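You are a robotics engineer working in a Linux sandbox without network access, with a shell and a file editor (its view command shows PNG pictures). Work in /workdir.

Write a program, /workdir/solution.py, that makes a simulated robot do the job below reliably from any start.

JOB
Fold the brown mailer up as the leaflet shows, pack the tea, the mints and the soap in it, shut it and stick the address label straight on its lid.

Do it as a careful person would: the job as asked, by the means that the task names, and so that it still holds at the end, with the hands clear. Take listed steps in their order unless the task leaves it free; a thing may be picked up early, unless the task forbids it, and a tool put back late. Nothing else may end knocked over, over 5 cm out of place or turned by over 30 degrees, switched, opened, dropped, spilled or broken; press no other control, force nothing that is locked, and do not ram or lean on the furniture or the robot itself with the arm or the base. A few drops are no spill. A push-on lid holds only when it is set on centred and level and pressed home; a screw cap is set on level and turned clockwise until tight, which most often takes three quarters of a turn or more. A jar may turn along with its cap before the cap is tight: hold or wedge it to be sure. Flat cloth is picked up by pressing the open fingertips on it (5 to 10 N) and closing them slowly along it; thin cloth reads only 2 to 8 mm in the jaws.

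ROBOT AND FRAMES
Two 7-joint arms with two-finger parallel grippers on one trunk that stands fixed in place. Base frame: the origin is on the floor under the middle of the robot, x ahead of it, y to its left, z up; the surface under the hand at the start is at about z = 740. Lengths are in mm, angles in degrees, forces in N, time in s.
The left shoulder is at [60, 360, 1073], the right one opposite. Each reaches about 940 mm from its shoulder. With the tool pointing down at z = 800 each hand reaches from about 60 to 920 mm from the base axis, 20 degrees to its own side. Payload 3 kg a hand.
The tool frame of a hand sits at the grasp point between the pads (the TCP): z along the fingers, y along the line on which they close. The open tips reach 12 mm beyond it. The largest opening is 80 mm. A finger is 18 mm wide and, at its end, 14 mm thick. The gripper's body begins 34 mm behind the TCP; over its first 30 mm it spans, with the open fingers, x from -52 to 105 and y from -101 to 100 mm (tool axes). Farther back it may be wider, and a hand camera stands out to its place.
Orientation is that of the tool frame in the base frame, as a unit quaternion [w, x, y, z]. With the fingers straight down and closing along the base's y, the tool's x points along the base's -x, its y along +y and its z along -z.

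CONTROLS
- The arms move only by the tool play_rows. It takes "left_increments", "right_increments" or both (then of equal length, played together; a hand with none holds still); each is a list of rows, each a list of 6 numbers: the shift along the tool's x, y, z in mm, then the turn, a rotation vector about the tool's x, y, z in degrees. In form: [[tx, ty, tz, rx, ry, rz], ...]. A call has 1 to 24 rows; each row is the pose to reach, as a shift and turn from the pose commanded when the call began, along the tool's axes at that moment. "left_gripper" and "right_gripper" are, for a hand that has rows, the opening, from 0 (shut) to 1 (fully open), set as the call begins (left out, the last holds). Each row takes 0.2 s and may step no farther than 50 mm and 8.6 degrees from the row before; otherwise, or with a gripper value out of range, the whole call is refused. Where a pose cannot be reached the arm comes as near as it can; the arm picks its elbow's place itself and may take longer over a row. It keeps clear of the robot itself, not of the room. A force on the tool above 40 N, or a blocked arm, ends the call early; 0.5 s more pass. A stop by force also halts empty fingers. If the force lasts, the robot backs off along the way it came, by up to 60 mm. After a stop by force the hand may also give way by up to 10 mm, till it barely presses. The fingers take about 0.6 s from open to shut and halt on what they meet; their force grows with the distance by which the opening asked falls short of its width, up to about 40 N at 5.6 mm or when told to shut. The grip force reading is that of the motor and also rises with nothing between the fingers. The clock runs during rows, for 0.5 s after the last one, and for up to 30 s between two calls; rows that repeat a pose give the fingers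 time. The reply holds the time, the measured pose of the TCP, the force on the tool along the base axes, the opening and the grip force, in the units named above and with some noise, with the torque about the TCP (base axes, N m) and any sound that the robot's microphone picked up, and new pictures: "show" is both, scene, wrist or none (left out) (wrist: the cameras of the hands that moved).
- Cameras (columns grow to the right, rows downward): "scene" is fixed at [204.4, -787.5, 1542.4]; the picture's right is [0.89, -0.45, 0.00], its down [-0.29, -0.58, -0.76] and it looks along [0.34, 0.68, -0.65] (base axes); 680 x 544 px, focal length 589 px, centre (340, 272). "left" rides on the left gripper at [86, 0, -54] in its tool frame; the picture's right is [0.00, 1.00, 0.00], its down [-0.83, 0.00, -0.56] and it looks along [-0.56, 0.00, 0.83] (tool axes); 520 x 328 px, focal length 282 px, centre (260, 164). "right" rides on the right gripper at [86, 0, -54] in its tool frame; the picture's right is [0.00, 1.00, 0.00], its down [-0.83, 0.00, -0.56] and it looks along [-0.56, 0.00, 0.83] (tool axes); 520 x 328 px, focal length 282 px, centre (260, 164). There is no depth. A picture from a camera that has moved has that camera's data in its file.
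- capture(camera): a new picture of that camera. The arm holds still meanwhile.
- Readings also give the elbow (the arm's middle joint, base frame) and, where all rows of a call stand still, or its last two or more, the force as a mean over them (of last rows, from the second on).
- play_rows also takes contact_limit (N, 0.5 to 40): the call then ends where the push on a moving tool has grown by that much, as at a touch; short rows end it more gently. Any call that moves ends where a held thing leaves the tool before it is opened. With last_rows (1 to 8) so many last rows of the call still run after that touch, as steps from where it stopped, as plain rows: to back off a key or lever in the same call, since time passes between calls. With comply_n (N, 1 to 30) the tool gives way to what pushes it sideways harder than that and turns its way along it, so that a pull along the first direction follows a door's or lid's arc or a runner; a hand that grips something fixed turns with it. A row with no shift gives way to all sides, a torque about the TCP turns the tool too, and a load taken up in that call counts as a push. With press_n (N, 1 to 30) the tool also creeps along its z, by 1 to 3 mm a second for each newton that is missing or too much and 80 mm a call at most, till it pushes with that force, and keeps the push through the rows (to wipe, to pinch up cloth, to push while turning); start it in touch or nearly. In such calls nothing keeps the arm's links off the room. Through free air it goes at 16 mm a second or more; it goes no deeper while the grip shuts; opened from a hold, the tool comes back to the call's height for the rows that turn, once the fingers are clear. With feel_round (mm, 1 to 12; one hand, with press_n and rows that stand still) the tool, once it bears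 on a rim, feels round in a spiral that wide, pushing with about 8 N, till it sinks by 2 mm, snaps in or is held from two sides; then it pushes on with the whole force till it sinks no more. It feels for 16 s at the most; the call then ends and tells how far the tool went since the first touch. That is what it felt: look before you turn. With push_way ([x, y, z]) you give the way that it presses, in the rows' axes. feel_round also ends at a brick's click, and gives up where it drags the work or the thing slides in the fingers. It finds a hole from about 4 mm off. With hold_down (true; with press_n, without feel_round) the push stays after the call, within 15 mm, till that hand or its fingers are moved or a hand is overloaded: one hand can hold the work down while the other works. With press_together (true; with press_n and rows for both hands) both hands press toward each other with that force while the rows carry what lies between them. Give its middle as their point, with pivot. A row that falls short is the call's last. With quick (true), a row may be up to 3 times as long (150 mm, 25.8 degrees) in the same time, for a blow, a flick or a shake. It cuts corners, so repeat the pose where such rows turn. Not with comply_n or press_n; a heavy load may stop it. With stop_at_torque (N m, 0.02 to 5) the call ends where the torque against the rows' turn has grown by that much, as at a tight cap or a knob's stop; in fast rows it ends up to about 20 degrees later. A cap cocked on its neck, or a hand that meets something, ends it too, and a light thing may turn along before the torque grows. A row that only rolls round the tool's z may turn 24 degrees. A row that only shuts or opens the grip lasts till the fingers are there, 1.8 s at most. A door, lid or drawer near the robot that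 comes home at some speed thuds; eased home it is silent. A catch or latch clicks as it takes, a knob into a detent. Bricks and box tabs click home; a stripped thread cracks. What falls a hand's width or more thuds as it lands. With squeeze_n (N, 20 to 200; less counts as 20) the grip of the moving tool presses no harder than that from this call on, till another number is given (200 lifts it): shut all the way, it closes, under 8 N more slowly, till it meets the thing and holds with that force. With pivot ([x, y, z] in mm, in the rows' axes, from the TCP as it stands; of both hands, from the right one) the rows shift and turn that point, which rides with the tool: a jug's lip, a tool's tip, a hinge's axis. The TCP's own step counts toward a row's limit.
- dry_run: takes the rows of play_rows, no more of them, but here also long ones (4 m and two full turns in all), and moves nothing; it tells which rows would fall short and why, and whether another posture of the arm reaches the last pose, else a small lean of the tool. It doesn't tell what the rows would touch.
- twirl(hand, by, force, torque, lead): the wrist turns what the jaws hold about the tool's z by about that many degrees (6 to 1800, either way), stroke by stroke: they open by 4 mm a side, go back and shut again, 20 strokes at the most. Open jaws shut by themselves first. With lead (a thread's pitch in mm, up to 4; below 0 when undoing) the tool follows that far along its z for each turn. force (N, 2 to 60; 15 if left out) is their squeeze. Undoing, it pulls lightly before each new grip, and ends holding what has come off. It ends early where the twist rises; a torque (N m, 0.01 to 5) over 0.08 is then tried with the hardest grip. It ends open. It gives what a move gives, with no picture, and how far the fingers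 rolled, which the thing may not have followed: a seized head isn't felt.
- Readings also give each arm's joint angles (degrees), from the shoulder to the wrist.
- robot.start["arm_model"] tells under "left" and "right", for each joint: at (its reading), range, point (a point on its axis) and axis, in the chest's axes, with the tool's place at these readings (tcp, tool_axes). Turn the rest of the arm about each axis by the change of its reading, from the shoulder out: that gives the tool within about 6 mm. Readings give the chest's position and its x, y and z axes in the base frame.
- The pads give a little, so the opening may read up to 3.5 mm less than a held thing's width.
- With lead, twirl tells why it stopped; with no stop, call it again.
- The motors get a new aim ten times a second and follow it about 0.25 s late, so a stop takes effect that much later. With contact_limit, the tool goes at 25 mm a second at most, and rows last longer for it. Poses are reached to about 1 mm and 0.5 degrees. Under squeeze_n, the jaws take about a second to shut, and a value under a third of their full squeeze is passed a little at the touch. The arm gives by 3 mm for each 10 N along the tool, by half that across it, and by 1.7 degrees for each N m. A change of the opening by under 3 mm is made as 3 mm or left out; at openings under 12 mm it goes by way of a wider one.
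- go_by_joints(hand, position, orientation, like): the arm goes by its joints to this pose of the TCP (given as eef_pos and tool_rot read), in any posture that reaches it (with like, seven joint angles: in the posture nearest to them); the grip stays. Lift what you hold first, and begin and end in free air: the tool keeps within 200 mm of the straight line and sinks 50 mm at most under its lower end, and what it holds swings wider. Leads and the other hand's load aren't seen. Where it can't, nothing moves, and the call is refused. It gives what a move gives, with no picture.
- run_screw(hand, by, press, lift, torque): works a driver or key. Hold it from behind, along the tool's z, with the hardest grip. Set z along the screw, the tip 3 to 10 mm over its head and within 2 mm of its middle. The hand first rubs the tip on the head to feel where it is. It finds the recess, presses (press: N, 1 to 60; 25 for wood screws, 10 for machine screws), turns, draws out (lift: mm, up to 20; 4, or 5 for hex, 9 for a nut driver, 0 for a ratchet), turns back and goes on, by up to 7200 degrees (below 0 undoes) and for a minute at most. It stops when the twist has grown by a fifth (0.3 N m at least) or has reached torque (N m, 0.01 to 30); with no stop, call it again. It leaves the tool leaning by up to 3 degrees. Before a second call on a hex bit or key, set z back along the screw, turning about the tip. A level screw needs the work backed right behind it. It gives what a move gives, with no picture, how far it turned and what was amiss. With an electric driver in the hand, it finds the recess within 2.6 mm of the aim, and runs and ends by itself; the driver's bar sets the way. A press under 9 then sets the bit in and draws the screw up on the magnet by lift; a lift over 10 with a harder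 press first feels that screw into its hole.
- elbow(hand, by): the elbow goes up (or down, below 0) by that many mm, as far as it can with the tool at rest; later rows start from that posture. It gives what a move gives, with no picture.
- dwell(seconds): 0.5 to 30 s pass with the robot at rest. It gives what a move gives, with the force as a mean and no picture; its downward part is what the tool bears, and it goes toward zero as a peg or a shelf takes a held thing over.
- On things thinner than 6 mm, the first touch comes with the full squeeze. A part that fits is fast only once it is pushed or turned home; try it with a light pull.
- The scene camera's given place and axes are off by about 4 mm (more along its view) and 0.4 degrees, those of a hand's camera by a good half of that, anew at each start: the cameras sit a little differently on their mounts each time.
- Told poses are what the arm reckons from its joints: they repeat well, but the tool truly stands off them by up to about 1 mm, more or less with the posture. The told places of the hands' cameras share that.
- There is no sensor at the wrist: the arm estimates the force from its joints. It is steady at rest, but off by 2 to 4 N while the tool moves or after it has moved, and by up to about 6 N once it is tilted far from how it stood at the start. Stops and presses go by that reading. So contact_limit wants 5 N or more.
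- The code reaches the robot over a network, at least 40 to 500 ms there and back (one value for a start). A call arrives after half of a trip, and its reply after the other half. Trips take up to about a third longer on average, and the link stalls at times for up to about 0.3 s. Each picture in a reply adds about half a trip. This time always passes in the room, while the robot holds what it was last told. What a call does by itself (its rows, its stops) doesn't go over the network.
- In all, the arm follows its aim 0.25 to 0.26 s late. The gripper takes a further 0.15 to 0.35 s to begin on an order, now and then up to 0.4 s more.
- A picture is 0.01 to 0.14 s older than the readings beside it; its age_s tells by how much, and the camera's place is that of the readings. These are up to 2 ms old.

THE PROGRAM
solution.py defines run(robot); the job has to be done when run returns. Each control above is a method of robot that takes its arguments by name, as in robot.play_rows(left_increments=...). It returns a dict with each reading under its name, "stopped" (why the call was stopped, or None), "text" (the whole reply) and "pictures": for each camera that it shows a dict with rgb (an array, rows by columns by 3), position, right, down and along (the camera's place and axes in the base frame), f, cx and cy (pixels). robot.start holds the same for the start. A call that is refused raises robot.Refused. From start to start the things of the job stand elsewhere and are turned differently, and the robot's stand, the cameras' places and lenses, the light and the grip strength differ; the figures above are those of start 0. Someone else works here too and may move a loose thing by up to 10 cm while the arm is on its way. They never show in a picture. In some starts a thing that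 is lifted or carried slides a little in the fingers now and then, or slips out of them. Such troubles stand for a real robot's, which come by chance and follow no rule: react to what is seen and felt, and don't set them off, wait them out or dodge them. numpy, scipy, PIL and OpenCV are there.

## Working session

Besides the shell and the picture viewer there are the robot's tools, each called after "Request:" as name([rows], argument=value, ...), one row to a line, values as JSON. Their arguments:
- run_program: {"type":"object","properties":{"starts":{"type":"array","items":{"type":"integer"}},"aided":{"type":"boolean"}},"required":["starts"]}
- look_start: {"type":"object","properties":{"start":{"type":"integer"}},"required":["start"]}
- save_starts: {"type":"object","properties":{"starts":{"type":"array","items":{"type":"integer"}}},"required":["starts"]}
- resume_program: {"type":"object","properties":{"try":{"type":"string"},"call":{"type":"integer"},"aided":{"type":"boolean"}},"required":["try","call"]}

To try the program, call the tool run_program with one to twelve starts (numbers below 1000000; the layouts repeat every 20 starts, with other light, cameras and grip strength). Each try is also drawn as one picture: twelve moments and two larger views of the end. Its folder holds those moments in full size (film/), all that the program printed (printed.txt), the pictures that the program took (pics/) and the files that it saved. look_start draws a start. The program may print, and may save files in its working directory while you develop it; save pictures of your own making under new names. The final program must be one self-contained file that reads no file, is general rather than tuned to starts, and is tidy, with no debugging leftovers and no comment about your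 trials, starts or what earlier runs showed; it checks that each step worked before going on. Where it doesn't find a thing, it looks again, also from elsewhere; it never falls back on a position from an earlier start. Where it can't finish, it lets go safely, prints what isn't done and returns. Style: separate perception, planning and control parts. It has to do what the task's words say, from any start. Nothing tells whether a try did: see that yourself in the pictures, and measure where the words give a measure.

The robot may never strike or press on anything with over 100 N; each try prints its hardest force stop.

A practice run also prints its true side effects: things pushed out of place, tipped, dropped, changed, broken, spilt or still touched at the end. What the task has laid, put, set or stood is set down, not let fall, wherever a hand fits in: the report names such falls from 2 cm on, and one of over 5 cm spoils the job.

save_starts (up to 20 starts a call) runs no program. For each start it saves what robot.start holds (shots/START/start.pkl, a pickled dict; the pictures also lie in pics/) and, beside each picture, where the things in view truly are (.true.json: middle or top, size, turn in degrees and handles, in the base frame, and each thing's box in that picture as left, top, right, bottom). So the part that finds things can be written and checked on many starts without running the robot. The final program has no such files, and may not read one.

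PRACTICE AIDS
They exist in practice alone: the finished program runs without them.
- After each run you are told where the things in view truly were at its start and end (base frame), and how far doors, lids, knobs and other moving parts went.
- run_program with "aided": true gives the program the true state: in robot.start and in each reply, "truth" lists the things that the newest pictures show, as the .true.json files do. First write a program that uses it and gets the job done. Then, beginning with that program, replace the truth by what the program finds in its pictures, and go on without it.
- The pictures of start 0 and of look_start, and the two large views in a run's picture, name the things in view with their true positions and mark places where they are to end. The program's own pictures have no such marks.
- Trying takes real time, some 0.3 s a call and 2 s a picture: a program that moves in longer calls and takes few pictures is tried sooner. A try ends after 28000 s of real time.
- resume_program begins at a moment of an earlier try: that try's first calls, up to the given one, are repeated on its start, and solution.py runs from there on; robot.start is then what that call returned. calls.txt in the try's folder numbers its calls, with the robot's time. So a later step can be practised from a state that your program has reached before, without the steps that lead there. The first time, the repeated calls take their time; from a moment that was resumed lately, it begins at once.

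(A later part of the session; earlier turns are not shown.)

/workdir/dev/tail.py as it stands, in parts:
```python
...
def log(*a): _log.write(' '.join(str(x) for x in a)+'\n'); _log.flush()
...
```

Request:
run_program(starts=[23,27,28,37,39,34,25,31], aided=true)

```text
start 23: the program ran to its end; ended at 1191 s after 577 calls; force stops 1, the hardest at 40 N; side effects: none; picture: runs/074_start23/film.png
truly, at the start (base frame, mm): brown mailer middle [328.0, 74.0, 741.0], turned -97.0 degrees; tea middle [454.0, 366.0, 750.0], turned 59.0 degrees; brown mailer inside top [332.0, 74.0, 743.0], turned -97.0 degrees; mints middle [534.0, 253.0, 749.0], turned -172.0 degrees; soap middle [303.0, 391.0, 750.0], turned 126.0 degrees; address label middle [615.0, -275.0, 815.0], turned -91.0 degrees; brown mailer right lid wing middle [501.0, -62.0, 741.0], turned to 0.0 degrees (shut 90.0, open 0.0); brown mailer right back ear middle [406.0, -63.0, 741.0], turned to 0.0 degrees (shut 90.0, open 0.0); brown mailer lid middle [513.0, 53.0, 741.0], turned to -0.0 degrees (shut 90.0, open 0.0); brown mailer back wall middle [422.0, 64.0, 741.0], turned to -0.0 degrees (shut 90.0, open 0.0); brown mailer tuck flap middle [602.0, 43.0, 741.0], turned to -0.0 degrees (shut 90.0, open 0.0); brown mailer right outer wall middle [313.0, -61.0, 741.0], turned to 0.0 degrees (shut 90.0, open 0.0); brown mailer right wall top middle [309.0, -96.0, 741.0], turned to 0.0 degrees (shut 90.0, open 0.0); brown mailer right inner wall middle [305.0, -131.0, 741.0], turned to 0.0 degrees (shut 90.0, open 0.0); brown mailer left lid wing middle [527.0, 169.0, 741.0], turned to 0.0 degrees (shut 90.0, open 0.0); brown mailer left back ear middle [435.0, 191.0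, 741.0], turned to 0.0 degrees (shut 90.0, open 0.0)
truly, at the end (base frame, mm): address label middle [524.0, 131.0, 806.0], turned 31.0 degrees; brown mailer left wall top middle [625.0, 194.0, 807.0], turned to 87.9 degrees (shut 90.0, open 0.0); brown mailer front wall middle [507.0, 196.0, 774.0], turned to 89.4 degrees (shut 90.0, open 0.0); label feeder middle [655.0, -276.0, 777.0], turned -91.0 degrees; brown mailer lid middle [539.0, 142.0, 804.0], turned to 91.5 degrees (shut 90.0, open 0.0); brown mailer left lid wing middle [618.0, 189.0, 780.0], turned to 89.8 degrees (shut 90.0, open 0.0); brown mailer left inner wall middle [622.0, 192.0, 775.0], turned to 91.5 degrees (shut 90.0, open 0.0); brown mailer left outer wall middle [628.0, 196.0, 774.0], turned to 89.6 degrees (shut 90.0, open 0.0); brown mailer right wall top middle [453.0, 92.0, 807.0], turned to 88.5 degrees (shut 90.0, open 0.0)
truly, parts that move: brown mailer right lid wing turns from 90 (shut) to 0 (open) degrees: 0 at the start, 0 to 165.6 on the way, 89.4 at the end; brown mailer right back ear turns from 90 (shut) to 0 (open) degrees: 0 at the start, 0 to 167.2 on the way, 89.6 at the end; brown mailer lid turns from 90 (shut) to 0 (open) degrees: -0 at the start, -0.8 to 91.5 on the way, 91.5 at the end; brown mailer back wall turns from 90 (shut) to 0 (open) degrees: -0 at the start, -0 to 91.2 on the way, 90.7 at the end; brown mailer tuck flap turns from 90 (shut) to 0 (open) degrees: -0 at the start, -0 to 101.6 on the way, 88.1 at the end; brown mailer right outer wall turns from 90 (shut) to 0 (open) degrees: 0 at the start, 0 to 90.4 on the way, 89.6 at the end; brown mailer right wall top turns from 90 (shut) to 0 (open) degrees: 0 at the start, -0.1 to 99.6 on the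 way, 88.5 at the end; brown mailer right inner wall turns from 90 (shut) to 0 (open) degrees: 0 at the start, 0 to 112.8 on the way, 90.9 at the end
stick the label on: stopped in row 3 (left hand): the force on the tool passed its limit at 40 N (the readings are from after the stop); the commanded pose is now the measured one
stick the label on: the label is lost
stick the label on: the label is lost
not done: stick the label on

start 27: the program ran to its end; ended at 1115 s after 537 calls; force stops 1, the hardest at 47 N; side effects: none; picture: runs/074_start27/film.png
truly, at the start (base frame, mm): brown mailer middle [577.0, -140.0, 741.0], turned -2.0 degrees; tea middle [679.0, 250.0, 750.0], turned 70.0 degrees; brown mailer inside top [577.0, -136.0, 743.0], turned -2.0 degrees; mints middle [443.0, 245.0, 749.0], turned -30.0 degrees; soap middle [630.0, 344.0, 750.0], turned -92.0 degrees; address label middle [530.0, -432.0, 815.0], turned -109.0 degrees; brown mailer tuck flap middle [588.0, 135.0, 741.0], turned to -0.0 degrees (shut 90.0, open 0.0); brown mailer front wall middle [573.0, -234.0, 741.0], turned to 0.0 degrees (shut 90.0, open 0.0); brown mailer left front ear middle [446.0, -227.0, 741.0], turned to -0.0 degrees (shut 90.0, open 0.0); label feeder middle [569.0, -445.0, 777.0], turned -109.0 degrees; brown mailer lid middle [585.0, 46.0, 741.0], turned to -0.0 degrees (shut 90.0, open 0.0); brown mailer left lid wing middle [469.0, 52.0, 741.0], turned to 0.0 degrees (shut 90.0, open 0.0); brown mailer left outer wall middle [441.0, -134.0, 741.0], turned to -0.0 degrees (shut 90.0, open 0.0); brown mailer right front ear middle [701.0, -238.0, 741.0], turned to -0.0 degrees (shut 90.0, open 0.0); brown mailer left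 wall top middle [405.0, -133.0, 741.0], turned to -0.0 degrees (shut 90.0, open 0.0); brown mailer right lid wing middle [701.0, 42.0, 741.0], turned to 0.0 degrees (shut 90.0, open 0.0)
truly, at the end (base frame, mm): address label middle [485.0, -90.0, 806.0], turned -21.0 degrees; label feeder middle [569.0, -445.0, 777.0], turned -109.0 degrees; brown mailer back wall middle [481.0, -152.0, 774.0], turned to 90.7 degrees (shut 90.0, open 0.0); brown mailer left wall top middle [596.0, -129.0, 807.0], turned to 88.6 degrees (shut 90.0, open 0.0); brown mailer lid middle [502.0, -95.0, 804.0], turned to 91.5 degrees (shut 90.0, open 0.0); brown mailer left lid wing middle [589.0, -127.0, 780.0], turned to 89.4 degrees (shut 90.0, open 0.0); brown mailer left inner wall middle [593.0, -128.0, 775.0], turned to 90.8 degrees (shut 90.0, open 0.0); brown mailer left outer wall middle [600.0, -130.0, 774.0], turned to 89.6 degrees (shut 90.0, open 0.0)
truly, parts that move: brown mailer tuck flap turns from 90 (shut) to 0 (open) degrees: -0 at the start, -0 to 101.4 on the way, 88.1 at the end; brown mailer front wall turns from 90 (shut) to 0 (open) degrees: 0 at the start, -4.9 to 91.2 on the way, 89.4 at the end; brown mailer left front ear turns from 90 (shut) to 0 (open) degrees: -0 at the start, -0 to 166.8 on the way, 89.5 at the end; brown mailer lid turns from 90 (shut) to 0 (open) degrees: -0 at the start, -1.8 to 91.5 on the way, 91.5 at the end; brown mailer left lid wing turns from 90 (shut) to 0 (open) degrees: 0 at the start, 0 to 165.8 on the way, 89.4 at the end; brown mailer left outer wall turns from 90 (shut) to 0 (open) degrees: -0 at the start, -0 to 90.4 on the way, 89.6 at the end; brown mailer right front ear turns from 90 (shut) to 0 (open)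 degrees: -0 at the start, -0 to 167.8 on the way, 89.6 at the end; brown mailer left wall top turns from 90 (shut) to 0 (open) degrees: -0 at the start, -0 to 99.5 on the way, 88.6 at the end
lock the second side wall: stopped in row 23 (left hand): the force on the tool passed its limit at 47 N (the readings are from after the stop); the commanded pose is now the measured one

start 28: the program ran to its end; ended at 1116 s after 580 calls; force stops 0; side effects: none; picture: runs/074_start28/film.png
truly, at the start (base frame, mm): brown mailer middle [438.0, 134.0, 741.0], turned -173.0 degrees; tea middle [473.0, 412.0, 750.0], turned -166.0 degrees; brown mailer inside top [439.0, 130.0, 743.0], turned -173.0 degrees; mints middle [323.0, 460.0, 749.0], turned -17.0 degrees; soap middle [373.0, 314.0, 750.0], turned -35.0 degrees; address label middle [363.0, -315.0, 815.0], turned -54.0 degrees; brown mailer left back ear middle [576.0, 57.0, 741.0], turned to 0.0 degrees (shut 90.0, open 0.0); brown mailer left lid wing middle [577.0, -38.0, 741.0], turned to 0.0 degrees (shut 90.0, open 0.0); brown mailer back wall middle [450.0, 40.0, 741.0], turned to -0.0 degrees (shut 90.0, open 0.0); brown mailer left outer wall middle [573.0, 150.0, 741.0], turned to 0.0 degrees (shut 90.0, open 0.0); brown mailer lid middle [461.0, -51.0, 741.0], turned to -0.0 degrees (shut 90.0, open 0.0); brown mailer left wall top middle [609.0, 155.0, 741.0], turned to 0.0 degrees (shut 90.0, open 0.0); brown mailer left inner wall middle [644.0, 159.0, 741.0], turned to 0.0 degrees (shut 90.0, open 0.0); brown mailer tuck flap middle [472.0, -139.0, 741.0], turned to -0.0 degrees (shut 90.0, open 0.0); brown mailer left front ear middle [553.0, 241.0, 741.0], turned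 to -0.0 degrees (shut 90.0, open 0.0); brown mailer front wall middle [427.0, 227.0, 741.0], turned to 0.0 degrees (shut 90.0, open 0.0)
truly, at the end (base frame, mm): address label middle [500.0, 2.0, 806.0], turned 10.0 degrees; label feeder middle [396.0, -291.0, 777.0], turned -54.0 degrees
truly, parts that move: brown mailer left back ear turns from 90 (shut) to 0 (open) degrees: 0 at the start, 0 to 167.4 on the way, 89.6 at the end; brown mailer left lid wing turns from 90 (shut) to 0 (open) degrees: 0 at the start, 0 to 166 on the way, 89.1 at the end; brown mailer back wall turns from 90 (shut) to 0 (open) degrees: -0 at the start, -0 to 91.2 on the way, 90.7 at the end; brown mailer left outer wall turns from 90 (shut) to 0 (open) degrees: 0 at the start, 0 to 90.4 on the way, 89.6 at the end; brown mailer lid turns from 90 (shut) to 0 (open) degrees: -0 at the start, -0.9 to 91.5 on the way, 91.5 at the end; brown mailer left wall top turns from 90 (shut) to 0 (open) degrees: 0 at the start, 0 to 99.4 on the way, 88.9 at the end; brown mailer left inner wall turns from 90 (shut) to 0 (open) degrees: 0 at the start, 0 to 110.7 on the way, 90.4 at the end; brown mailer tuck flap turns from 90 (shut) to 0 (open) degrees: -0 at the start, -0 to 101.3 on the way, 88.1 at the end

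start 37: the program ran to its end; ended at 1025 s after 511 calls; force stops 0; side effects: none; picture: runs/074_start37/film.png
truly, at the start (base frame, mm): brown mailer middle [558.0, 52.0, 741.0], turned -154.0 degrees; tea middle [604.0, 303.0, 750.0], turned -15.0 degrees; brown mailer inside top [559.0, 48.0, 743.0], turned -154.0 degrees; mints middle [441.0, 345.0, 749.0], turned 57.0 degrees; soap middle [467.0, 258.0, 750.0], turned -15.0 degrees; address label middle [467.0, -412.0, 815.0], turned -104.0 degrees; brown mailer lid middle [640.0, -115.0, 741.0], turned to -0.0 degrees (shut 90.0, open 0.0); brown mailer right lid wing middle [536.0, -168.0, 741.0], turned to 0.0 degrees (shut 90.0, open 0.0); brown mailer tuck flap middle [679.0, -195.0, 741.0], turned to -0.0 degrees (shut 90.0, open 0.0); brown mailer back wall middle [599.0, -33.0, 741.0], turned to -0.0 degrees (shut 90.0, open 0.0); brown mailer left front ear middle [631.0, 191.0, 741.0], turned to -0.0 degrees (shut 90.0, open 0.0); brown mailer right back ear middle [484.0, -88.0, 741.0], turned to 0.0 degrees (shut 90.0, open 0.0); brown mailer left lid wing middle [745.0, -65.0, 741.0], turned to 0.0 degrees (shut 90.0, open 0.0); brown mailer front wall middle [516.0, 136.0, 741.0], turned to 0.0 degrees (shut 90.0, open 0.0); brown mailer left back ear middle [713.0, 25.0, 741.0], turned to 0.0 degrees (shut 90.0, open 0.0); brown mailer right outer wall middle [436.0, -8.0, 741.0], turned to 0.0 degrees (shut 90.0, open 0.0)
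truly, at the end (base frame, mm): address label middle [403.0, 26.0, 806.0], turned -179.0 degrees; label feeder middle [506.0, -422.0, 777.0], turned -104.0 degrees
truly, parts that move: brown mailer lid turns from 90 (shut) to 0 (open) degrees: -0 at the start, -0.8 to 91.3 on the way, 91.3 at the end; brown mailer right lid wing turns from 90 (shut) to 0 (open) degrees: 0 at the start, 0 to 165.3 on the way, 89.1 at the end; brown mailer tuck flap turns from 90 (shut) to 0 (open) degrees: -0 at the start, -0 to 101.6 on the way, 88.3 at the end; brown mailer back wall turns from 90 (shut) to 0 (open) degrees: -0 at the start, -0 to 91.2 on the way, 90.9 at the end; brown mailer left front ear turns from 90 (shut) to 0 (open) degrees: -0 at the start, -0 to 167.8 on the way, 89.5 at the end; brown mailer right back ear turns from 90 (shut) to 0 (open) degrees: 0 at the start, 0 to 166 on the way, 89.6 at the end; brown mailer left lid wing turns from 90 (shut) to 0 (open) degrees: 0 at the start, 0 to 166 on the way, 89.1 at the end; brown mailer front wall turns from 90 (shut) to 0 (open) degrees: 0 at the start, -1.4 to 91.2 on the way, 89.3 at the end

start 39: the program ran to its end; ended at 955 s after 477 calls; force stops 1, the hardest at 47 N; side effects: none; picture: runs/074_start39/film.png
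truly, at the start (base frame, mm): brown mailer middle [535.0, -46.0, 741.0], turned -116.0 degrees; tea middle [669.0, 298.0, 750.0], turned -90.0 degrees; brown mailer inside top [539.0, -48.0, 743.0], turned -116.0 degrees; mints middle [578.0, 339.0, 749.0], turned -113.0 degrees; soap middle [475.0, 239.0, 750.0], turned 70.0 degrees; brown mailer lid middle [702.0, -128.0, 741.0], turned to -0.0 degrees (shut 90.0, open 0.0); brown mailer back wall middle [620.0, -87.0, 741.0], turned to -0.0 degrees (shut 90.0, open 0.0); brown mailer right lid wing middle [652.0, -233.0, 741.0], turned to 0.0 degrees (shut 90.0, open 0.0); brown mailer right back ear middle [562.0, -201.0, 741.0], turned to 0.0 degrees (shut 90.0, open 0.0); brown mailer tuck flap middle [782.0, -167.0, 741.0], turned to -0.0 degrees (shut 90.0, open 0.0); brown mailer left lid wing middle [754.0, -24.0, 741.0], turned to 0.0 degrees (shut 90.0, open 0.0); brown mailer left inner wall middle [626.0, 140.0, 741.0], turned to 0.0 degrees (shut 90.0, open 0.0); brown mailer left back ear middle [674.0, 28.0, 741.0], turned to 0.0 degrees (shut 90.0, open 0.0); brown mailer left front ear middle [508.0, 109.0, 741.0], turned to -0.0 degrees (shut 90.0, open 0.0); brown mailer right outer wall middle [475.0, -168.0, 741.0], turned to 0.0 degrees (shut 90.0, open 0.0); brown mailer left wall top middle [611.0, 108.0, 741.0], turned to 0.0 degrees (shut 90.0, open 0.0)
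truly, at the end (base frame, mm): brown mailer middle [348.0, 24.0, 803.0], turned -99.0 degrees; tea middle [669.0, 298.0, 750.0], turned -90.0 degrees; brown mailer inside top [350.0, 24.0, 799.0], turned -99.0 degrees; mints middle [578.0, 339.0, 749.0], turned -113.0 degrees; address label middle [499.0, -409.0, 815.0], turned -92.0 degrees; label feeder middle [540.0, -411.0, 777.0], turned -92.0 degrees; brown mailer left wall top middle [427.0, 114.0, 803.0], turned to 88.9 degrees (shut 90.0, open 0.0); brown mailer left outer wall middle [396.0, 122.0, 803.0], turned to 89.6 degrees (shut 90.0, open 0.0); brown mailer right wall top middle [380.0, -125.0, 803.0], turned to 57.9 degrees (shut 90.0, open 0.0); brown mailer left inner wall middle [395.0, 115.0, 803.0], turned to 90.4 degrees (shut 90.0, open 0.0); brown mailer right inner wall middle [410.0, -107.0, 803.0], turned to 22.3 degrees (shut 90.0, open 0.0); brown mailer right front ear middle [364.0, -79.0, 837.0], turned to 89.3 degrees (shut 90.0, open 0.0); brown mailer right outer wall middle [355.0, -102.0, 803.0], turned to 51.2 degrees (shut 90.0, open 0.0)
truly, parts that move: brown mailer lid turns from 90 (shut) to 0 (open) degrees: -0 at the start, -0 to 2.2 on the way, 0.3 at the end; brown mailer back wall turns from 90 (shut) to 0 (open) degrees: -0 at the start, -0 to 90.9 on the way, 90.1 at the end; brown mailer right lid wing turns from 90 (shut) to 0 (open) degrees: 0 at the start, 0 to 0.4 on the way, 0.3 at the end; brown mailer right back ear turns from 90 (shut) to 0 (open) degrees: 0 at the start, 0 to 167.2 on the way, 89.1 at the end; brown mailer tuck flap turns from 90 (shut) to 0 (open) degrees: -0 at the start, -0 to -0 on the way, -0 at the end; brown mailer left lid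 wing turns from 90 (shut) to 0 (open) degrees: 0 at the start, 0 to 0.3 on the way, 0.3 at the end; brown mailer left inner wall turns from 90 (shut) to 0 (open) degrees: 0 at the start, 0 to 110 on the way, 90.4 at the end; brown mailer left back ear turns from 90 (shut) to 0 (open) degrees: 0 at the start, 0 to 167.6 on the way, 89.6 at the end
lock the second side wall: stopped in row 3 (left hand): the force on the tool passed its limit at 47 N (the readings are from after the stop); the commanded pose is now the measured one
not done: lock the second side wall
not done: fold 2 of the wings
not done: set the box upright
not done: pack the tea, mints, soap
not done: shut the lid
not done: take the label
not done: stick the label on

start 34: the program ran to its end; ended at 1116 s after 504 calls; force stops 0; side effects: none; picture: runs/074_start34/film.png
truly, at the start (base frame, mm): brown mailer middle [410.0, -25.0, 741.0], turned -49.0 degrees; tea middle [355.0, 259.0, 750.0], turned 60.0 degrees; brown mailer inside top [413.0, -22.0, 743.0], turned -49.0 degrees; mints middle [601.0, 302.0, 749.0], turned 69.0 degrees; soap middle [342.0, 359.0, 750.0], turned -35.0 degrees; address label middle [574.0, -381.0, 815.0], turned -80.0 degrees; brown mailer right back ear middle [563.0, -61.0, 741.0], turned to 0.0 degrees (shut 90.0, open 0.0); brown mailer right outer wall middle [498.0, -128.0, 741.0], turned to 0.0 degrees (shut 90.0, open 0.0); brown mailer right wall top middle [522.0, -155.0, 741.0], turned to 0.0 degrees (shut 90.0, open 0.0); brown mailer right inner wall middle [545.0, -182.0, 741.0], turned to 0.0 degrees (shut 90.0, open 0.0); brown mailer right lid wing middle [628.0, 9.0, 741.0], turned to 0.0 degrees (shut 90.0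, open 0.0); brown mailer right front ear middle [422.0, -182.0, 741.0], turned to -0.0 degrees (shut 90.0, open 0.0); brown mailer left lid wing middle [477.0, 185.0, 741.0], turned to 0.0 degrees (shut 90.0, open 0.0); brown mailer back wall middle [482.0, 37.0, 741.0], turned to -0.0 degrees (shut 90.0, open 0.0); brown mailer lid middle [552.0, 97.0, 741.0], turned to -0.0 degrees (shut 90.0, open 0.0); brown mailer front wall middle [339.0, -86.0, 741.0], turned to 0.0 degrees (shut 90.0, open 0.0)
truly, at the end (base frame, mm): brown mailer middle [382.0, 139.0, 803.0], turned -69.0 degrees; tea middle [330.0, 632.0, 750.0], turned -123.0 degrees; brown mailer inside top [384.0, 139.0, 799.0], turned -69.0 degrees; mints middle [600.0, 630.0, 749.0], turned 69.0 degrees; soap middle [480.0, 629.0, 750.0], turned 144.0 degrees; address label middle [574.0, -381.0, 815.0], turned -80.0 degrees; brown mailer left front ear middle [375.0, 244.0, 837.0], turned to 88.3 degrees (shut 90.0, open 0.0); brown mailer left inner wall middle [408.0, 298.0, 803.0], turned to 1.0 degrees (shut 90.0, open 0.0); brown mailer left wall top middle [372.0, 296.0, 803.0], turned to 65.4 degrees (shut 90.0, open 0.0); brown mailer front wall middle [412.0, 150.0, 864.0], turned to 90.5 degrees (shut 90.0, open 0.0); brown mailer left outer wall middle [357.0, 266.0, 803.0], turned to 41.9 degrees (shut 90.0, open 0.0); label feeder middle [614.0, -374.0, 777.0], turned -80.0 degrees; brown mailer left lid wing middle [458.0, 292.0, 742.0], turned to 0.1 degrees (shut 90.0, open 0.0); brown mailer left back ear middle [376.0, 243.0, 769.0], turned to 89.7 degrees (shut 90.0, open 0.0); brown mailer tuck flap middle [582.0, 215.0, 742.0], turned to -0.0 degrees (shut 90.0, open 0.0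); brown mailer lid middle [499.0, 183.0, 742.0], turned to -0.0 degrees (shut 90.0, open 0.0)
truly, parts that move: brown mailer right back ear turns from 90 (shut) to 0 (open) degrees: 0 at the start, 0 to 168.2 on the way, 89.6 at the end; brown mailer right outer wall turns from 90 (shut) to 0 (open) degrees: 0 at the start, 0 to 90.4 on the way, 89.7 at the end; brown mailer right wall top turns from 90 (shut) to 0 (open) degrees: 0 at the start, 0 to 99.5 on the way, 78.1 at the end; brown mailer right inner wall turns from 90 (shut) to 0 (open) degrees: 0 at the start, 0 to 108.3 on the way, 101.1 at the end; brown mailer right lid wing turns from 90 (shut) to 0 (open) degrees: 0 at the start, 0 to 0.3 on the way, 0.3 at the end; brown mailer right front ear turns from 90 (shut) to 0 (open) degrees: -0 at the start, -0 to 167.8 on the way, 89.6 at the end; brown mailer left lid wing turns from 90 (shut) to 0 (open) degrees: 0 at the start, 0 to 0.2 on the way, 0.1 at the end; brown mailer back wall turns from 90 (shut) to 0 (open) degrees: -0 at the start, -0 to 90.2 on the way, 90 at the end
fold 3 of the ears: the ear keeps slipping off the pad
not done: lock the second side wall
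not done: fold 2 of the wings
not done: set the box upright
not done: pack the tea, mints, soap
not done: shut the lid
not done: take the label
not done: stick the label on

start 25: the program ran to its end; ended at 1110 s after 554 calls; force stops 1, the hardest at 40 N; side effects: none; picture: runs/074_start25/film.png
truly, at the start (base frame, mm): brown mailer middle [470.0, -62.0, 741.0], turned 27.0 degrees; tea middle [479.0, 288.0, 750.0], turned 126.0 degrees; brown mailer inside top [468.0, -58.0, 743.0], turned 27.0 degrees; mints middle [306.0, 231.0, 749.0], turned 35.0 degrees; soap middle [368.0, 364.0, 750.0], turned -58.0 degrees; address label middle [556.0, -341.0, 815.0], turned -93.0 degrees; brown mailer right lid wing middle [488.0, 158.0, 741.0], turned to 0.0 degrees (shut 90.0, open 0.0); brown mailer tuck flap middle [344.0, 183.0, 741.0], turned to -0.0 degrees (shut 90.0, open 0.0); brown mailer right back ear middle [541.0, 79.0, 741.0], turned to 0.0 degrees (shut 90.0, open 0.0); label feeder middle [596.0, -343.0, 777.0], turned -93.0 degrees; brown mailer lid middle [385.0, 104.0, 741.0], turned to -0.0 degrees (shut 90.0, open 0.0); brown mailer right front ear middle [626.0, -86.0, 741.0], turned to -0.0 degrees (shut 90.0, open 0.0); brown mailer front wall middle [513.0, -145.0, 741.0], turned to 0.0 degrees (shut 90.0, open 0.0); brown mailer back wall middle [427.0, 22.0, 741.0], turned to -0.0 degrees (shut 90.0, open 0.0); leaflet middle [824.0, -22.0, 873.0], turned -93.0 degrees; brown mailer right wall top middle [623.0, 17.0, 741.0], turned to 0.0 degrees (shut 90.0, open 0.0)
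truly, at the end (base frame, mm): address label middle [401.0, 24.0, 806.0], turned 1.0 degrees; label feeder middle [596.0, -343.0, 777.0], turned -93.0 degrees
truly, parts that move: brown mailer right lid wing turns from 90 (shut) to 0 (open) degrees: 0 at the start, 0 to 165.5 on the way, 89.1 at the end; brown mailer tuck flap turns from 90 (shut) to 0 (open) degrees: -0 at the start, -0 to 101 on the way, 88.1 at the end; brown mailer right back ear turns from 90 (shut) to 0 (open) degrees: 0 at the start, 0 to 167.5 on the way, 89.6 at the end; brown mailer lid turns from 90 (shut) to 0 (open) degrees: -0 at the start, -0.8 to 91.5 on the way, 91.5 at the end; brown mailer right front ear turns from 90 (shut) to 0 (open) degrees: -0 at the start, -0 to 167.4 on the way, 89.6 at the end; brown mailer front wall turns from 90 (shut) to 0 (open) degrees: 0 at the start, -4.1 to 91.2 on the way, 89.4 at the end; brown mailer back wall turns from 90 (shut) to 0 (open) degrees: -0 at the start, -0.3 to 91.2 on the way, 90.7 at the end; brown mailer right wall top turns from 90 (shut) to 0 (open) degrees: 0 at the start, 0 to 99.3 on the way, 80.1 at the end
stick the label on: stopped in row 9 (left hand): the force on the tool passed its limit at 40 N (the readings are from after the stop); the commanded pose is now the measured one
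stick the label on: the label is lost
stick the label on: the label is lost
not done: stick the label on

start 31: the program ran to its end; ended at 1050 s after 537 calls; force stops 2, the hardest at 46 N; side effects: none; picture: runs/074_start31/film.png
truly, at the start (base frame, mm): brown mailer middle [407.0, 16.0, 741.0], turned -90.0 degrees; tea middle [563.0, 431.0, 750.0], turned -11.0 degrees; brown mailer inside top [411.0, 16.0, 743.0], turned -90.0 degrees; mints middle [336.0, 398.0, 749.0], turned 92.0 degrees; soap middle [454.0, 432.0, 750.0], turned 101.0 degrees; address label middle [492.0, -289.0, 815.0], turned -120.0 degrees; brown mailer left inner wall middle [409.0, 224.0, 741.0], turned to 0.0 degrees (shut 90.0, open 0.0); brown mailer left wall top middle [408.0, 188.0, 741.0], turned to 0.0 degrees (shut 90.0, open 0.0); brown mailer tuck flap middle [682.0, 14.0, 741.0], turned to -0.0 degrees (shut 90.0, open 0.0); brown mailer lid middle [593.0, 15.0, 741.0], turned to -0.0 degrees (shut 90.0, open 0.0); brown mailer left outer wall middle [408.0, 152.0, 741.0], turned to 0.0 degrees (shut 90.0, open 0.0); brown mailer left back ear middle [501.0, 143.0, 741.0], turned to 0.0 degrees (shut 90.0, open 0.0); brown mailer right lid wing middle [593.0, -101.0, 741.0], turned to 0.0 degrees (shut 90.0, open 0.0); leaflet middle [919.0, -1.0, 873.0], turned -92.0 degrees; brown mailer left lid wing middle [595.0, 131.0, 741.0], turned to 0.0 degrees (shut 90.0, open 0.0); brown mailer back wall middle [501.0, 16.0, 741.0], turned to -0.0 degrees (shut 90.0, open 0.0)
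truly, at the end (base frame, mm): address label middle [447.0, 59.0, 806.0], turned 99.0 degrees; label feeder middle [527.0, -310.0, 777.0], turned -120.0 degrees; brown mailer left wall top middle [427.0, 177.0, 807.0], turned to 87.9 degrees (shut 90.0, open 0.0); brown mailer left outer wall middle [426.0, 181.0, 774.0], turned to 89.6 degrees (shut 90.0, open 0.0); brown mailer left lid wing middle [429.0, 170.0, 780.0], turned to 89.3 degrees (shut 90.0, open 0.0); brown mailer left inner wall middle [427.0, 174.0, 775.0], turned to 91.5 degrees (shut 90.0, open 0.0); brown mailer lid middle [443.0, 78.0, 804.0], turned to 91.5 degrees (shut 90.0, open 0.0)
truly, parts that move: brown mailer left inner wall turns from 90 (shut) to 0 (open) degrees: 0 at the start, 0 to 114.4 on the way, 91.5 at the end; brown mailer left wall top turns from 90 (shut) to 0 (open) degrees: 0 at the start, 0 to 99.4 on the way, 87.9 at the end; brown mailer tuck flap turns from 90 (shut) to 0 (open) degrees: -0 at the start, -0 to 101.7 on the way, 88.1 at the end; brown mailer lid turns from 90 (shut) to 0 (open) degrees: -0 at the start, -0.8 to 91.5 on the way, 91.5 at the end; brown mailer left outer wall turns from 90 (shut) to 0 (open) degrees: 0 at the start, 0 to 90.4 on the way, 89.6 at the end; brown mailer left back ear turns from 90 (shut) to 0 (open) degrees: 0 at the start, 0 to 168.8 on the way, 89.6 at the end; brown mailer right lid wing turns from 90 (shut) to 0 (open) degrees: 0 at the start, 0 to 166.3 on the way, 89.4 at the end; brown mailer left lid wing turns from 90 (shut) to 0 (open) degrees: 0 at the start, 0 to 165.7 on the way, 89.3 at the end
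lock the second side wall: stopped in row 3 (right hand): the force on the tool passed its limit at 46 N (the readings are from after the stop); the commanded pose is now the measured one
take the label: stopped in row 1 (left hand): the force on the tool passed its limit at 40 N (the readings are from after the stop); the commanded pose is now the measured one
```

```bash
cd /workdir && cat > sec <<'E'
#!/bin/bash
# sec RUN STEP [width]: the log sections of a step
for d in /workdir/runs/$1*/; do echo "--- $(basename $d)"; awk -v s="$2" '/^==/{on=($2 ~ s)} on' $d/log.txt | grep -v "refound\|picked\|off like\|REFUSED\|as was asked" | sed -E 's/ +/ /g; s/play_rows //; s/the force on the tool passed its limit at//; s/\(the readings.*//; s/; the commanded.*//; s/ real=[0-9]+//' | cut -c1-${3:-150}; done
E
chmod +x sec; ./sec 074 lock_second; grep -c "off like" runs/074*/log.txt | tr '\n' ' '; grep -c REFUSED runs/074*/log.txt | sed 's/.*://' | tr '\n' ' '
```

```text
--- 074_start23
== lock_second_side #289 t=601
 slide #289 right merit 25 [ 361.2 159.8 -109.7] -> [ 260. 140. -120.]
 #303 look [ 260.8 138.8 -120.2] back err [-0.1 -1.2 0. ] yaw -0.2 
 plan -1 rl [ 260.8 138.8 -120.2] merit 16
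 #320 stopped in row 2 (left hand): the held thing left the tool
 #332 heard: click, click
 #342 look [ 259.9 139.3 -120.5] back err [-1.1 -1. 0. ] yaw 0.5 
--- 074_start25
== lock_second_side #247 t=496
 slide #247 right merit 25 [ 369.5 -156.9 -70.4] -> [280. 0. -70.]
 #262 look [284.1 1.2 -70.1] back err [2. 0.1 0. ] yaw -0.1 lwt=80/88.1 liw=100/91.3
 plan 1 lr [284.1 1.2 -70.1] merit 14
 #291 heard: click, click
 #301 look [282.4 0.7 -69.8] back err [1.2 0.9 0. ] yaw 0.2 lwt=80/88.1 liw=100/91.3
--- 074_start27
== lock_second_side #233 t=480
 slide #233 left merit 24 [561.3 -78. 8.7] -> [ 580. -100. 90.]
 #247 look [578.8 -98.2 90.6] back err [1.3 0.1 0. ] yaw -0.4 lwt=80/88.0 liw=100/91.3
 plan 1 rl [578.8 -98.2 90.6] merit 21
 #258 stopped in row 23 (left hand):  47 N 
PRINT lock the second side wall: stopped in row 23 (left hand):  47 N 
 #268 look [ 598.2 -122.4 110.2] back err [-0.5 0.4 0. ] yaw 0.2 row=48/? rwt=-25/? riw=23/? lwt=80/88.0 liw=100/91.4
== lock_second_side #268 t=564
 plan 1 rl [ 598.2 -122.4 110.2] merit 24
 #295 heard: click, click
 #303 look [ 600.1 -122.6 109.9] back err [ 0.3 -0.6 0. ] yaw -0.1 lwt=80/88.0 liw=100/91.4
--- 074_start28
== lock_second_side #276 t=523
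 slide #276 right merit 25 [ 378.2 157.7 -109.7] -> [ 260. 140. -120.]
 #290 look [ 262.5 134.6 -119.6] back err [ 2. -0.7 0. ] yaw 0.4 
 plan -1 rl [ 262.5 134.6 -119.6] merit 15
 #317 heard: click, click
 #327 look [ 259.4 136.8 -119.9] back err [-0.3 0.1 0. ] yaw 0.1 
--- 074_start31
== lock_second_side #244 t=478
 slide #244 right merit 25 [ 443.2 158.4 -109.9] -> [ 340. 140. -110.]
 #248 stopped in row 3 (right hand):  46 N 
PRINT lock the second side wall: stopped in row 3 (right hand):  46 N 
 #254 look [ 443.2 158.8 -109.9] back err [ 3. -1.2 0. ] yaw 0.1 
== lock_second_side #254 t=504
 slide #254 right merit 25 [ 443.2 158.8 -109.9] -> [ 340. 140. -110.]
 #265 look [ 344. 137.4 -109.8] back err [ 1.9 -1.5 0. ] yaw 0.2 
 plan -1 rl [ 344. 137.4 -109.8] merit 18
 #279 stopped in row 2 (left hand): the held thing left the tool
 #293 heard: click, click
 #302 look [ 344.2 138.6 -110.3] back err [ 0.9 -0.7 0. ] yaw 0.7 
--- 074_start34
== lock_second_side #335 t=784
 plan -1 rl [ 369.1 159.5 -100.4] merit 16
 #389 look [355. 149.8 -91.3] back err [1.5 0.5 0. ] yaw -0.3 low=53/52.6 lwt=68/57.6 liw=-1/1.4
== lock_second_side #389 t=891
 plan -1 rl [355. 149.8 -91.3] merit 22
 #445 look [338.3 135.8 -80.5] back err [0.9 0.9 0. ] yaw -0.5 low=40/42.0 lwt=64/63.3 liw=8/0.9
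== lock_second_side #445 t=999
 plan -1 rl [338.3 135.8 -80.5] merit 19
 #502 look [324.8 119.4 -69.8] back err [0.6 1.7 0. ] yaw -0.8 low=43/41.9 lwt=66/65.4 liw=3/1.0
PRINT not done: lock the second side wall
PRINT not done: fold 2 of the wings
PRINT not done: set the box upright
PRINT not done: pack the tea, mints, soap
PRINT not done: shut the lid
PRINT not done: take the label
PRINT not done: stick the label on
END #502 t=1108
 brown mailer [382.0, 139.0, 803.0] -69.0 90 [742.0, 864.0]
 inside -69.0
 lid [499.0, 183.0, 742.0] -0.0
 tuck flap [582.0, 215.0, 742.0] -0.0
 address label [574.0, -381.0, 815.0] -80.0 0 [814.0, 816.0]
 tea [330.0, 632.0, 750.0] -123.0 0 [740.0, 761.0]
 mints [600.0, 630.0, 749.0] 69.0 0 [740.0, 758.0]
 soap [480.0, 629.0, 750.0] 144.0 0 [740.0, 761.0]
--- 074_start37
== lock_second_side #231 t=476
 plan -1 rl [357.6 0.5 -90.4] merit 14
 #248 stopped in row 2 (left hand): the held thing left the tool
 #260 heard: click, click
 #270 look [360.5 1.5 -90.7] back err [ 1. -0.2 0. ] yaw 0.3 
--- 074_start39
== lock_second_side #322 t=666
 plan 1 lr [ 313.4 36. -108.5] merit 22
 #333 stopped in row 3 (left hand):  47 N 
PRINT lock the second side wall: stopped in row 3 (left hand):  47 N 
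 #346 look [ 306.1 38.3 -108.1] back err [ 1.5 -1.7 0. ] yaw -0.1 row=43/? rwt=6/58.2 riw=63/2.1
== lock_second_side #346 t=712
 plan 1 lr [ 306.1 38.3 -108.1] merit 14
 #401 look [ 296.4 53.7 -117.3] back err [ 1.1 -2.5 0. ] yaw 0.7 row=41/? rwt=24/58.2 riw=57/15.7
== lock_second_side #401 t=801
 slide #401 left merit 25 [ 296.4 53.7 -117.3] -> [300. 20. -90.]
 #414 look [303.7 19.5 -89.1] back err [ 3.2 -1.5 0. ] yaw 0.9 rwt=24/58.2 riw=57/15.7 lwt=80/88.9 liw=100/90.4
 plan 1 lr [303.7 19.5 -89.1] merit 23
 #475 look [289.1 30.8 -98.1] back err [ 2. -1.9 0. ] yaw 0.9 row=59/51.2 rwt=30/57.9 riw=55/22.3 lwt=80/88.9 liw=100/90.4
PRINT not done: lock the second side wall
PRINT not done: fold 2 of the wings
PRINT not done: set the box upright
PRINT not done: pack the tea, mints, soap
PRINT not done: shut the lid
PRINT not done: take the label
PRINT not done: stick the label on
END #475 t=940
 brown mailer [348.0, 24.0, 803.0] -99.0 90 [742.0, 864.0]
 inside -99.0
 address label [499.0, -409.0, 815.0] -92.0 0 [814.0, 816.0]
 tea [669.0, 298.0, 750.0] -90.0 0 [740.0, 761.0]
 mints [578.0, 339.0, 749.0] -113.0 0 [740.0, 758.0]
 soap [481.0, 632.0, 750.0] 70.0 0 [740.0, 761.0]
runs/074_start23/log.txt:0 runs/074_start25/log.txt:0 runs/074_start27/log.txt:0 runs/074_start28/log.txt:0 runs/074_start31/log.txt:0 runs/074_start34/log.txt:0 runs/074_start37/log.txt:0 runs/074_start39/log.txt:0 0 1 1 2 0 0 0 0 
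```

```bash
cd /workdir && ./sec 074 raise_walls | grep "square\|---\|click" | sed -E 's/\[[^]]*\] back err//; s/yaw [-0-9.]+//' 
```

```text
--- 074_start23
 #244 square 0.93 0.5 84.4  [-2.6 -1.1 -0.3]  fw=86/83.8 bw=84/86.0
 #249 square 1.00 1.0 89.6  [-1.4 -0.5 -0. ]  fw=86/84.8 bw=90/89.7
 #252 square 1.00 1.2 87.8  [-0.7 -0.5 -0. ]  fw=87/86.7 bw=88/88.0
 #262 square 0.99 0.9 88.5  [-0.2 0.3 -0. ]  fw=90/88.8 bw=89/88.5 row=1/?
 #280 heard: click, click
--- 074_start25
 #199 square 0.98 0.5 82.9  [ 0.1 1.3 -0.5]  fw=84/83.3 bw=83/83.6
 #204 square 0.86 1.6 89.0  [-2. 1.8 -0. ]  fw=87/86.3 bw=89/88.7
 #207 square 0.83 1.9 88.2  [-1.4 1.2 -0. ]  fw=87/87.6 bw=88/87.5
 #217 square 0.96 1.0 87.7  [ 0.3 -0.7 -0. ]  fw=89/88.8 bw=88/88.2 low=1/?
 #238 heard: click, click
--- 074_start27
 #183 square 0.99 0.6 88.4  [ 0.2 0.6 -0. ]  fw=85/80.7 bw=88/88.2
 #188 square 0.98 0.8 87.2  [-0.2 0.3 -0.1]  fw=85/83.2 bw=87/87.6
 #191 square 0.96 0.8 87.8  [ 0.6 0.9 -0. ]  fw=87/85.1 bw=88/88.2
 #201 square 1.00 1.0 86.6  [ 0.5 0.4 -0.1]  fw=91/91.1 bw=87/86.7 low=-0/?
 #204 square 1.00 1.1 88.0  [ 1.5 1.1 -0. ]  fw=90/89.8 bw=88/88.1 low=-0/?
 #224 heard: click, click
--- 074_start28
 #231 square 0.83 0.6 83.5  [-4.3 2.3 -0.4]  fw=82/86.0 bw=84/78.6
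 #236 square 0.95 1.2 82.9  [-0.7 -1.3 -0.5]  fw=92/90.7 bw=83/83.5
 #239 square 0.88 1.6 87.8  [ 0.2 -0.5 -0. ]  fw=88/86.6 bw=88/88.3
 #248 square 0.99 0.9 89.2  [ 0.1 1.4 -0. ]  fw=89/87.8 bw=89/89.4 row=2/?
 #251 square 1.00 0.9 87.8  [ 0.8 0.9 -0. ]  fw=90/89.0 bw=88/88.1 row=2/?
 #267 heard: click, click
--- 074_start31
 #196 square 0.94 0.5 86.1  [-0.3 -0.6 -0.1]  fw=83/80.5 bw=86/87.0
 #202 square 0.96 1.4 88.7  [ 0. -0.5 -0. ]  fw=87/85.1 bw=89/88.9
 #204 square 0.96 1.4 88.6  [ 0.1 0.4 -0. ]  fw=87/85.1 bw=89/88.9
 #213 square 0.98 0.9 90.0  [ 0.9 -0.2 -0. ]  fw=89/87.4 bw=90/89.7 row=0/?
 #216 square 0.98 0.9 87.7  [ 1. -0.5 -0. ]  fw=91/89.4 bw=88/87.7 row=0/?
 #234 heard: click, click
--- 074_start34
 #286 square 0.87 0.6 80.9  [ 1.2 -0.8 -0.8]  fw=85/83.5 bw=81/82.0
 #293 square 0.97 1.1 89.5  [-0.5 -1.3 -0. ]  fw=88/86.2 bw=90/90.0
 #296 square 0.92 1.8 88.4  [ 0.6 -0.4 -0. ]  fw=88/87.3 bw=88/88.8
 #306 square 0.99 0.9 89.1  [ 0.8 -0.6 -0. ]  fw=89/87.9 bw=89/89.1 row=1/?
 #309 square 0.99 0.8 88.0  [ 0.8 -0.3 -0. ]  fw=90/89.2 bw=88/87.9 row=1/?
 #324 heard: click, click
--- 074_start37
 #184 square 0.98 0.6 87.5  [ 1.4 -1.1 -0.1]  fw=81/81.5 bw=87/87.7
 #188 square 0.92 1.3 89.1  [ 0.8 -1.2 -0. ]  fw=87/87.6 bw=89/88.7
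 #190 square 0.92 1.2 89.2  [ 0.7 -1.3 -0. ]  fw=87/87.6 bw=89/88.7
 #200 square 0.98 0.9 89.4  [ 0.6 -0.1 -0. ]  fw=88/87.5 bw=89/89.4 row=0/?
 #203 square 0.98 0.8 88.3  [ 0.2 -0.2 -0. ]  fw=89/88.8 bw=88/88.0 row=0/?
 #223 heard: click, click
--- 074_start39
 #173 square 0.92 0.7 78.0  [ 1.9 -2.3 -1.4]  fw=85/85.0 bw=78/78.4
 #177 square 0.86 1.4 88.9  [-0.2 -1. -0. ]  fw=87/87.0 bw=89/89.4
 #180 square 0.85 1.3 88.4  [ 0.2 -1.2 -0. ]  fw=88/87.7 bw=88/88.8
 #190 square 0.90 0.9 89.9  [ 0.5 2.1 -0. ]  fw=87/86.5 bw=90/90.2 row=0/?
 #193 square 0.88 1.0 87.9  [ 0.4 2.1 -0. ]  fw=89/88.5 bw=88/88.2 row=0/?
 #275 square 0.85 0.8 90.3  [ 1.7 -0.5 -0. ]  fw=92/92.2 bw=90/90.4
 #281 square 0.90 0.8 89.3  [ 1.1 2.7 -0. ]  fw=81/92.2 bw=89/90.2 row=59/42.0
 #284 square 0.89 0.8 89.3  [ 1.5 2.6 -0. ]  fw=82/92.2 bw=89/90.4 row=59/42.0
 #294 square 0.99 0.7 89.3  [ 0.5 0.6 -0. ]  fw=87/87.8 bw=89/89.8 row=59/41.9 rwt=7/58.2 riw=56/1.8 low=1/?
 #297 square 0.98 0.7 88.0  [ 0.1 0.1 -0. ]  fw=89/89.0 bw=88/88.5 row=59/41.9 rwt=7/58.2 riw=56/1.8 low=1/?
 #311 heard: click, click
```

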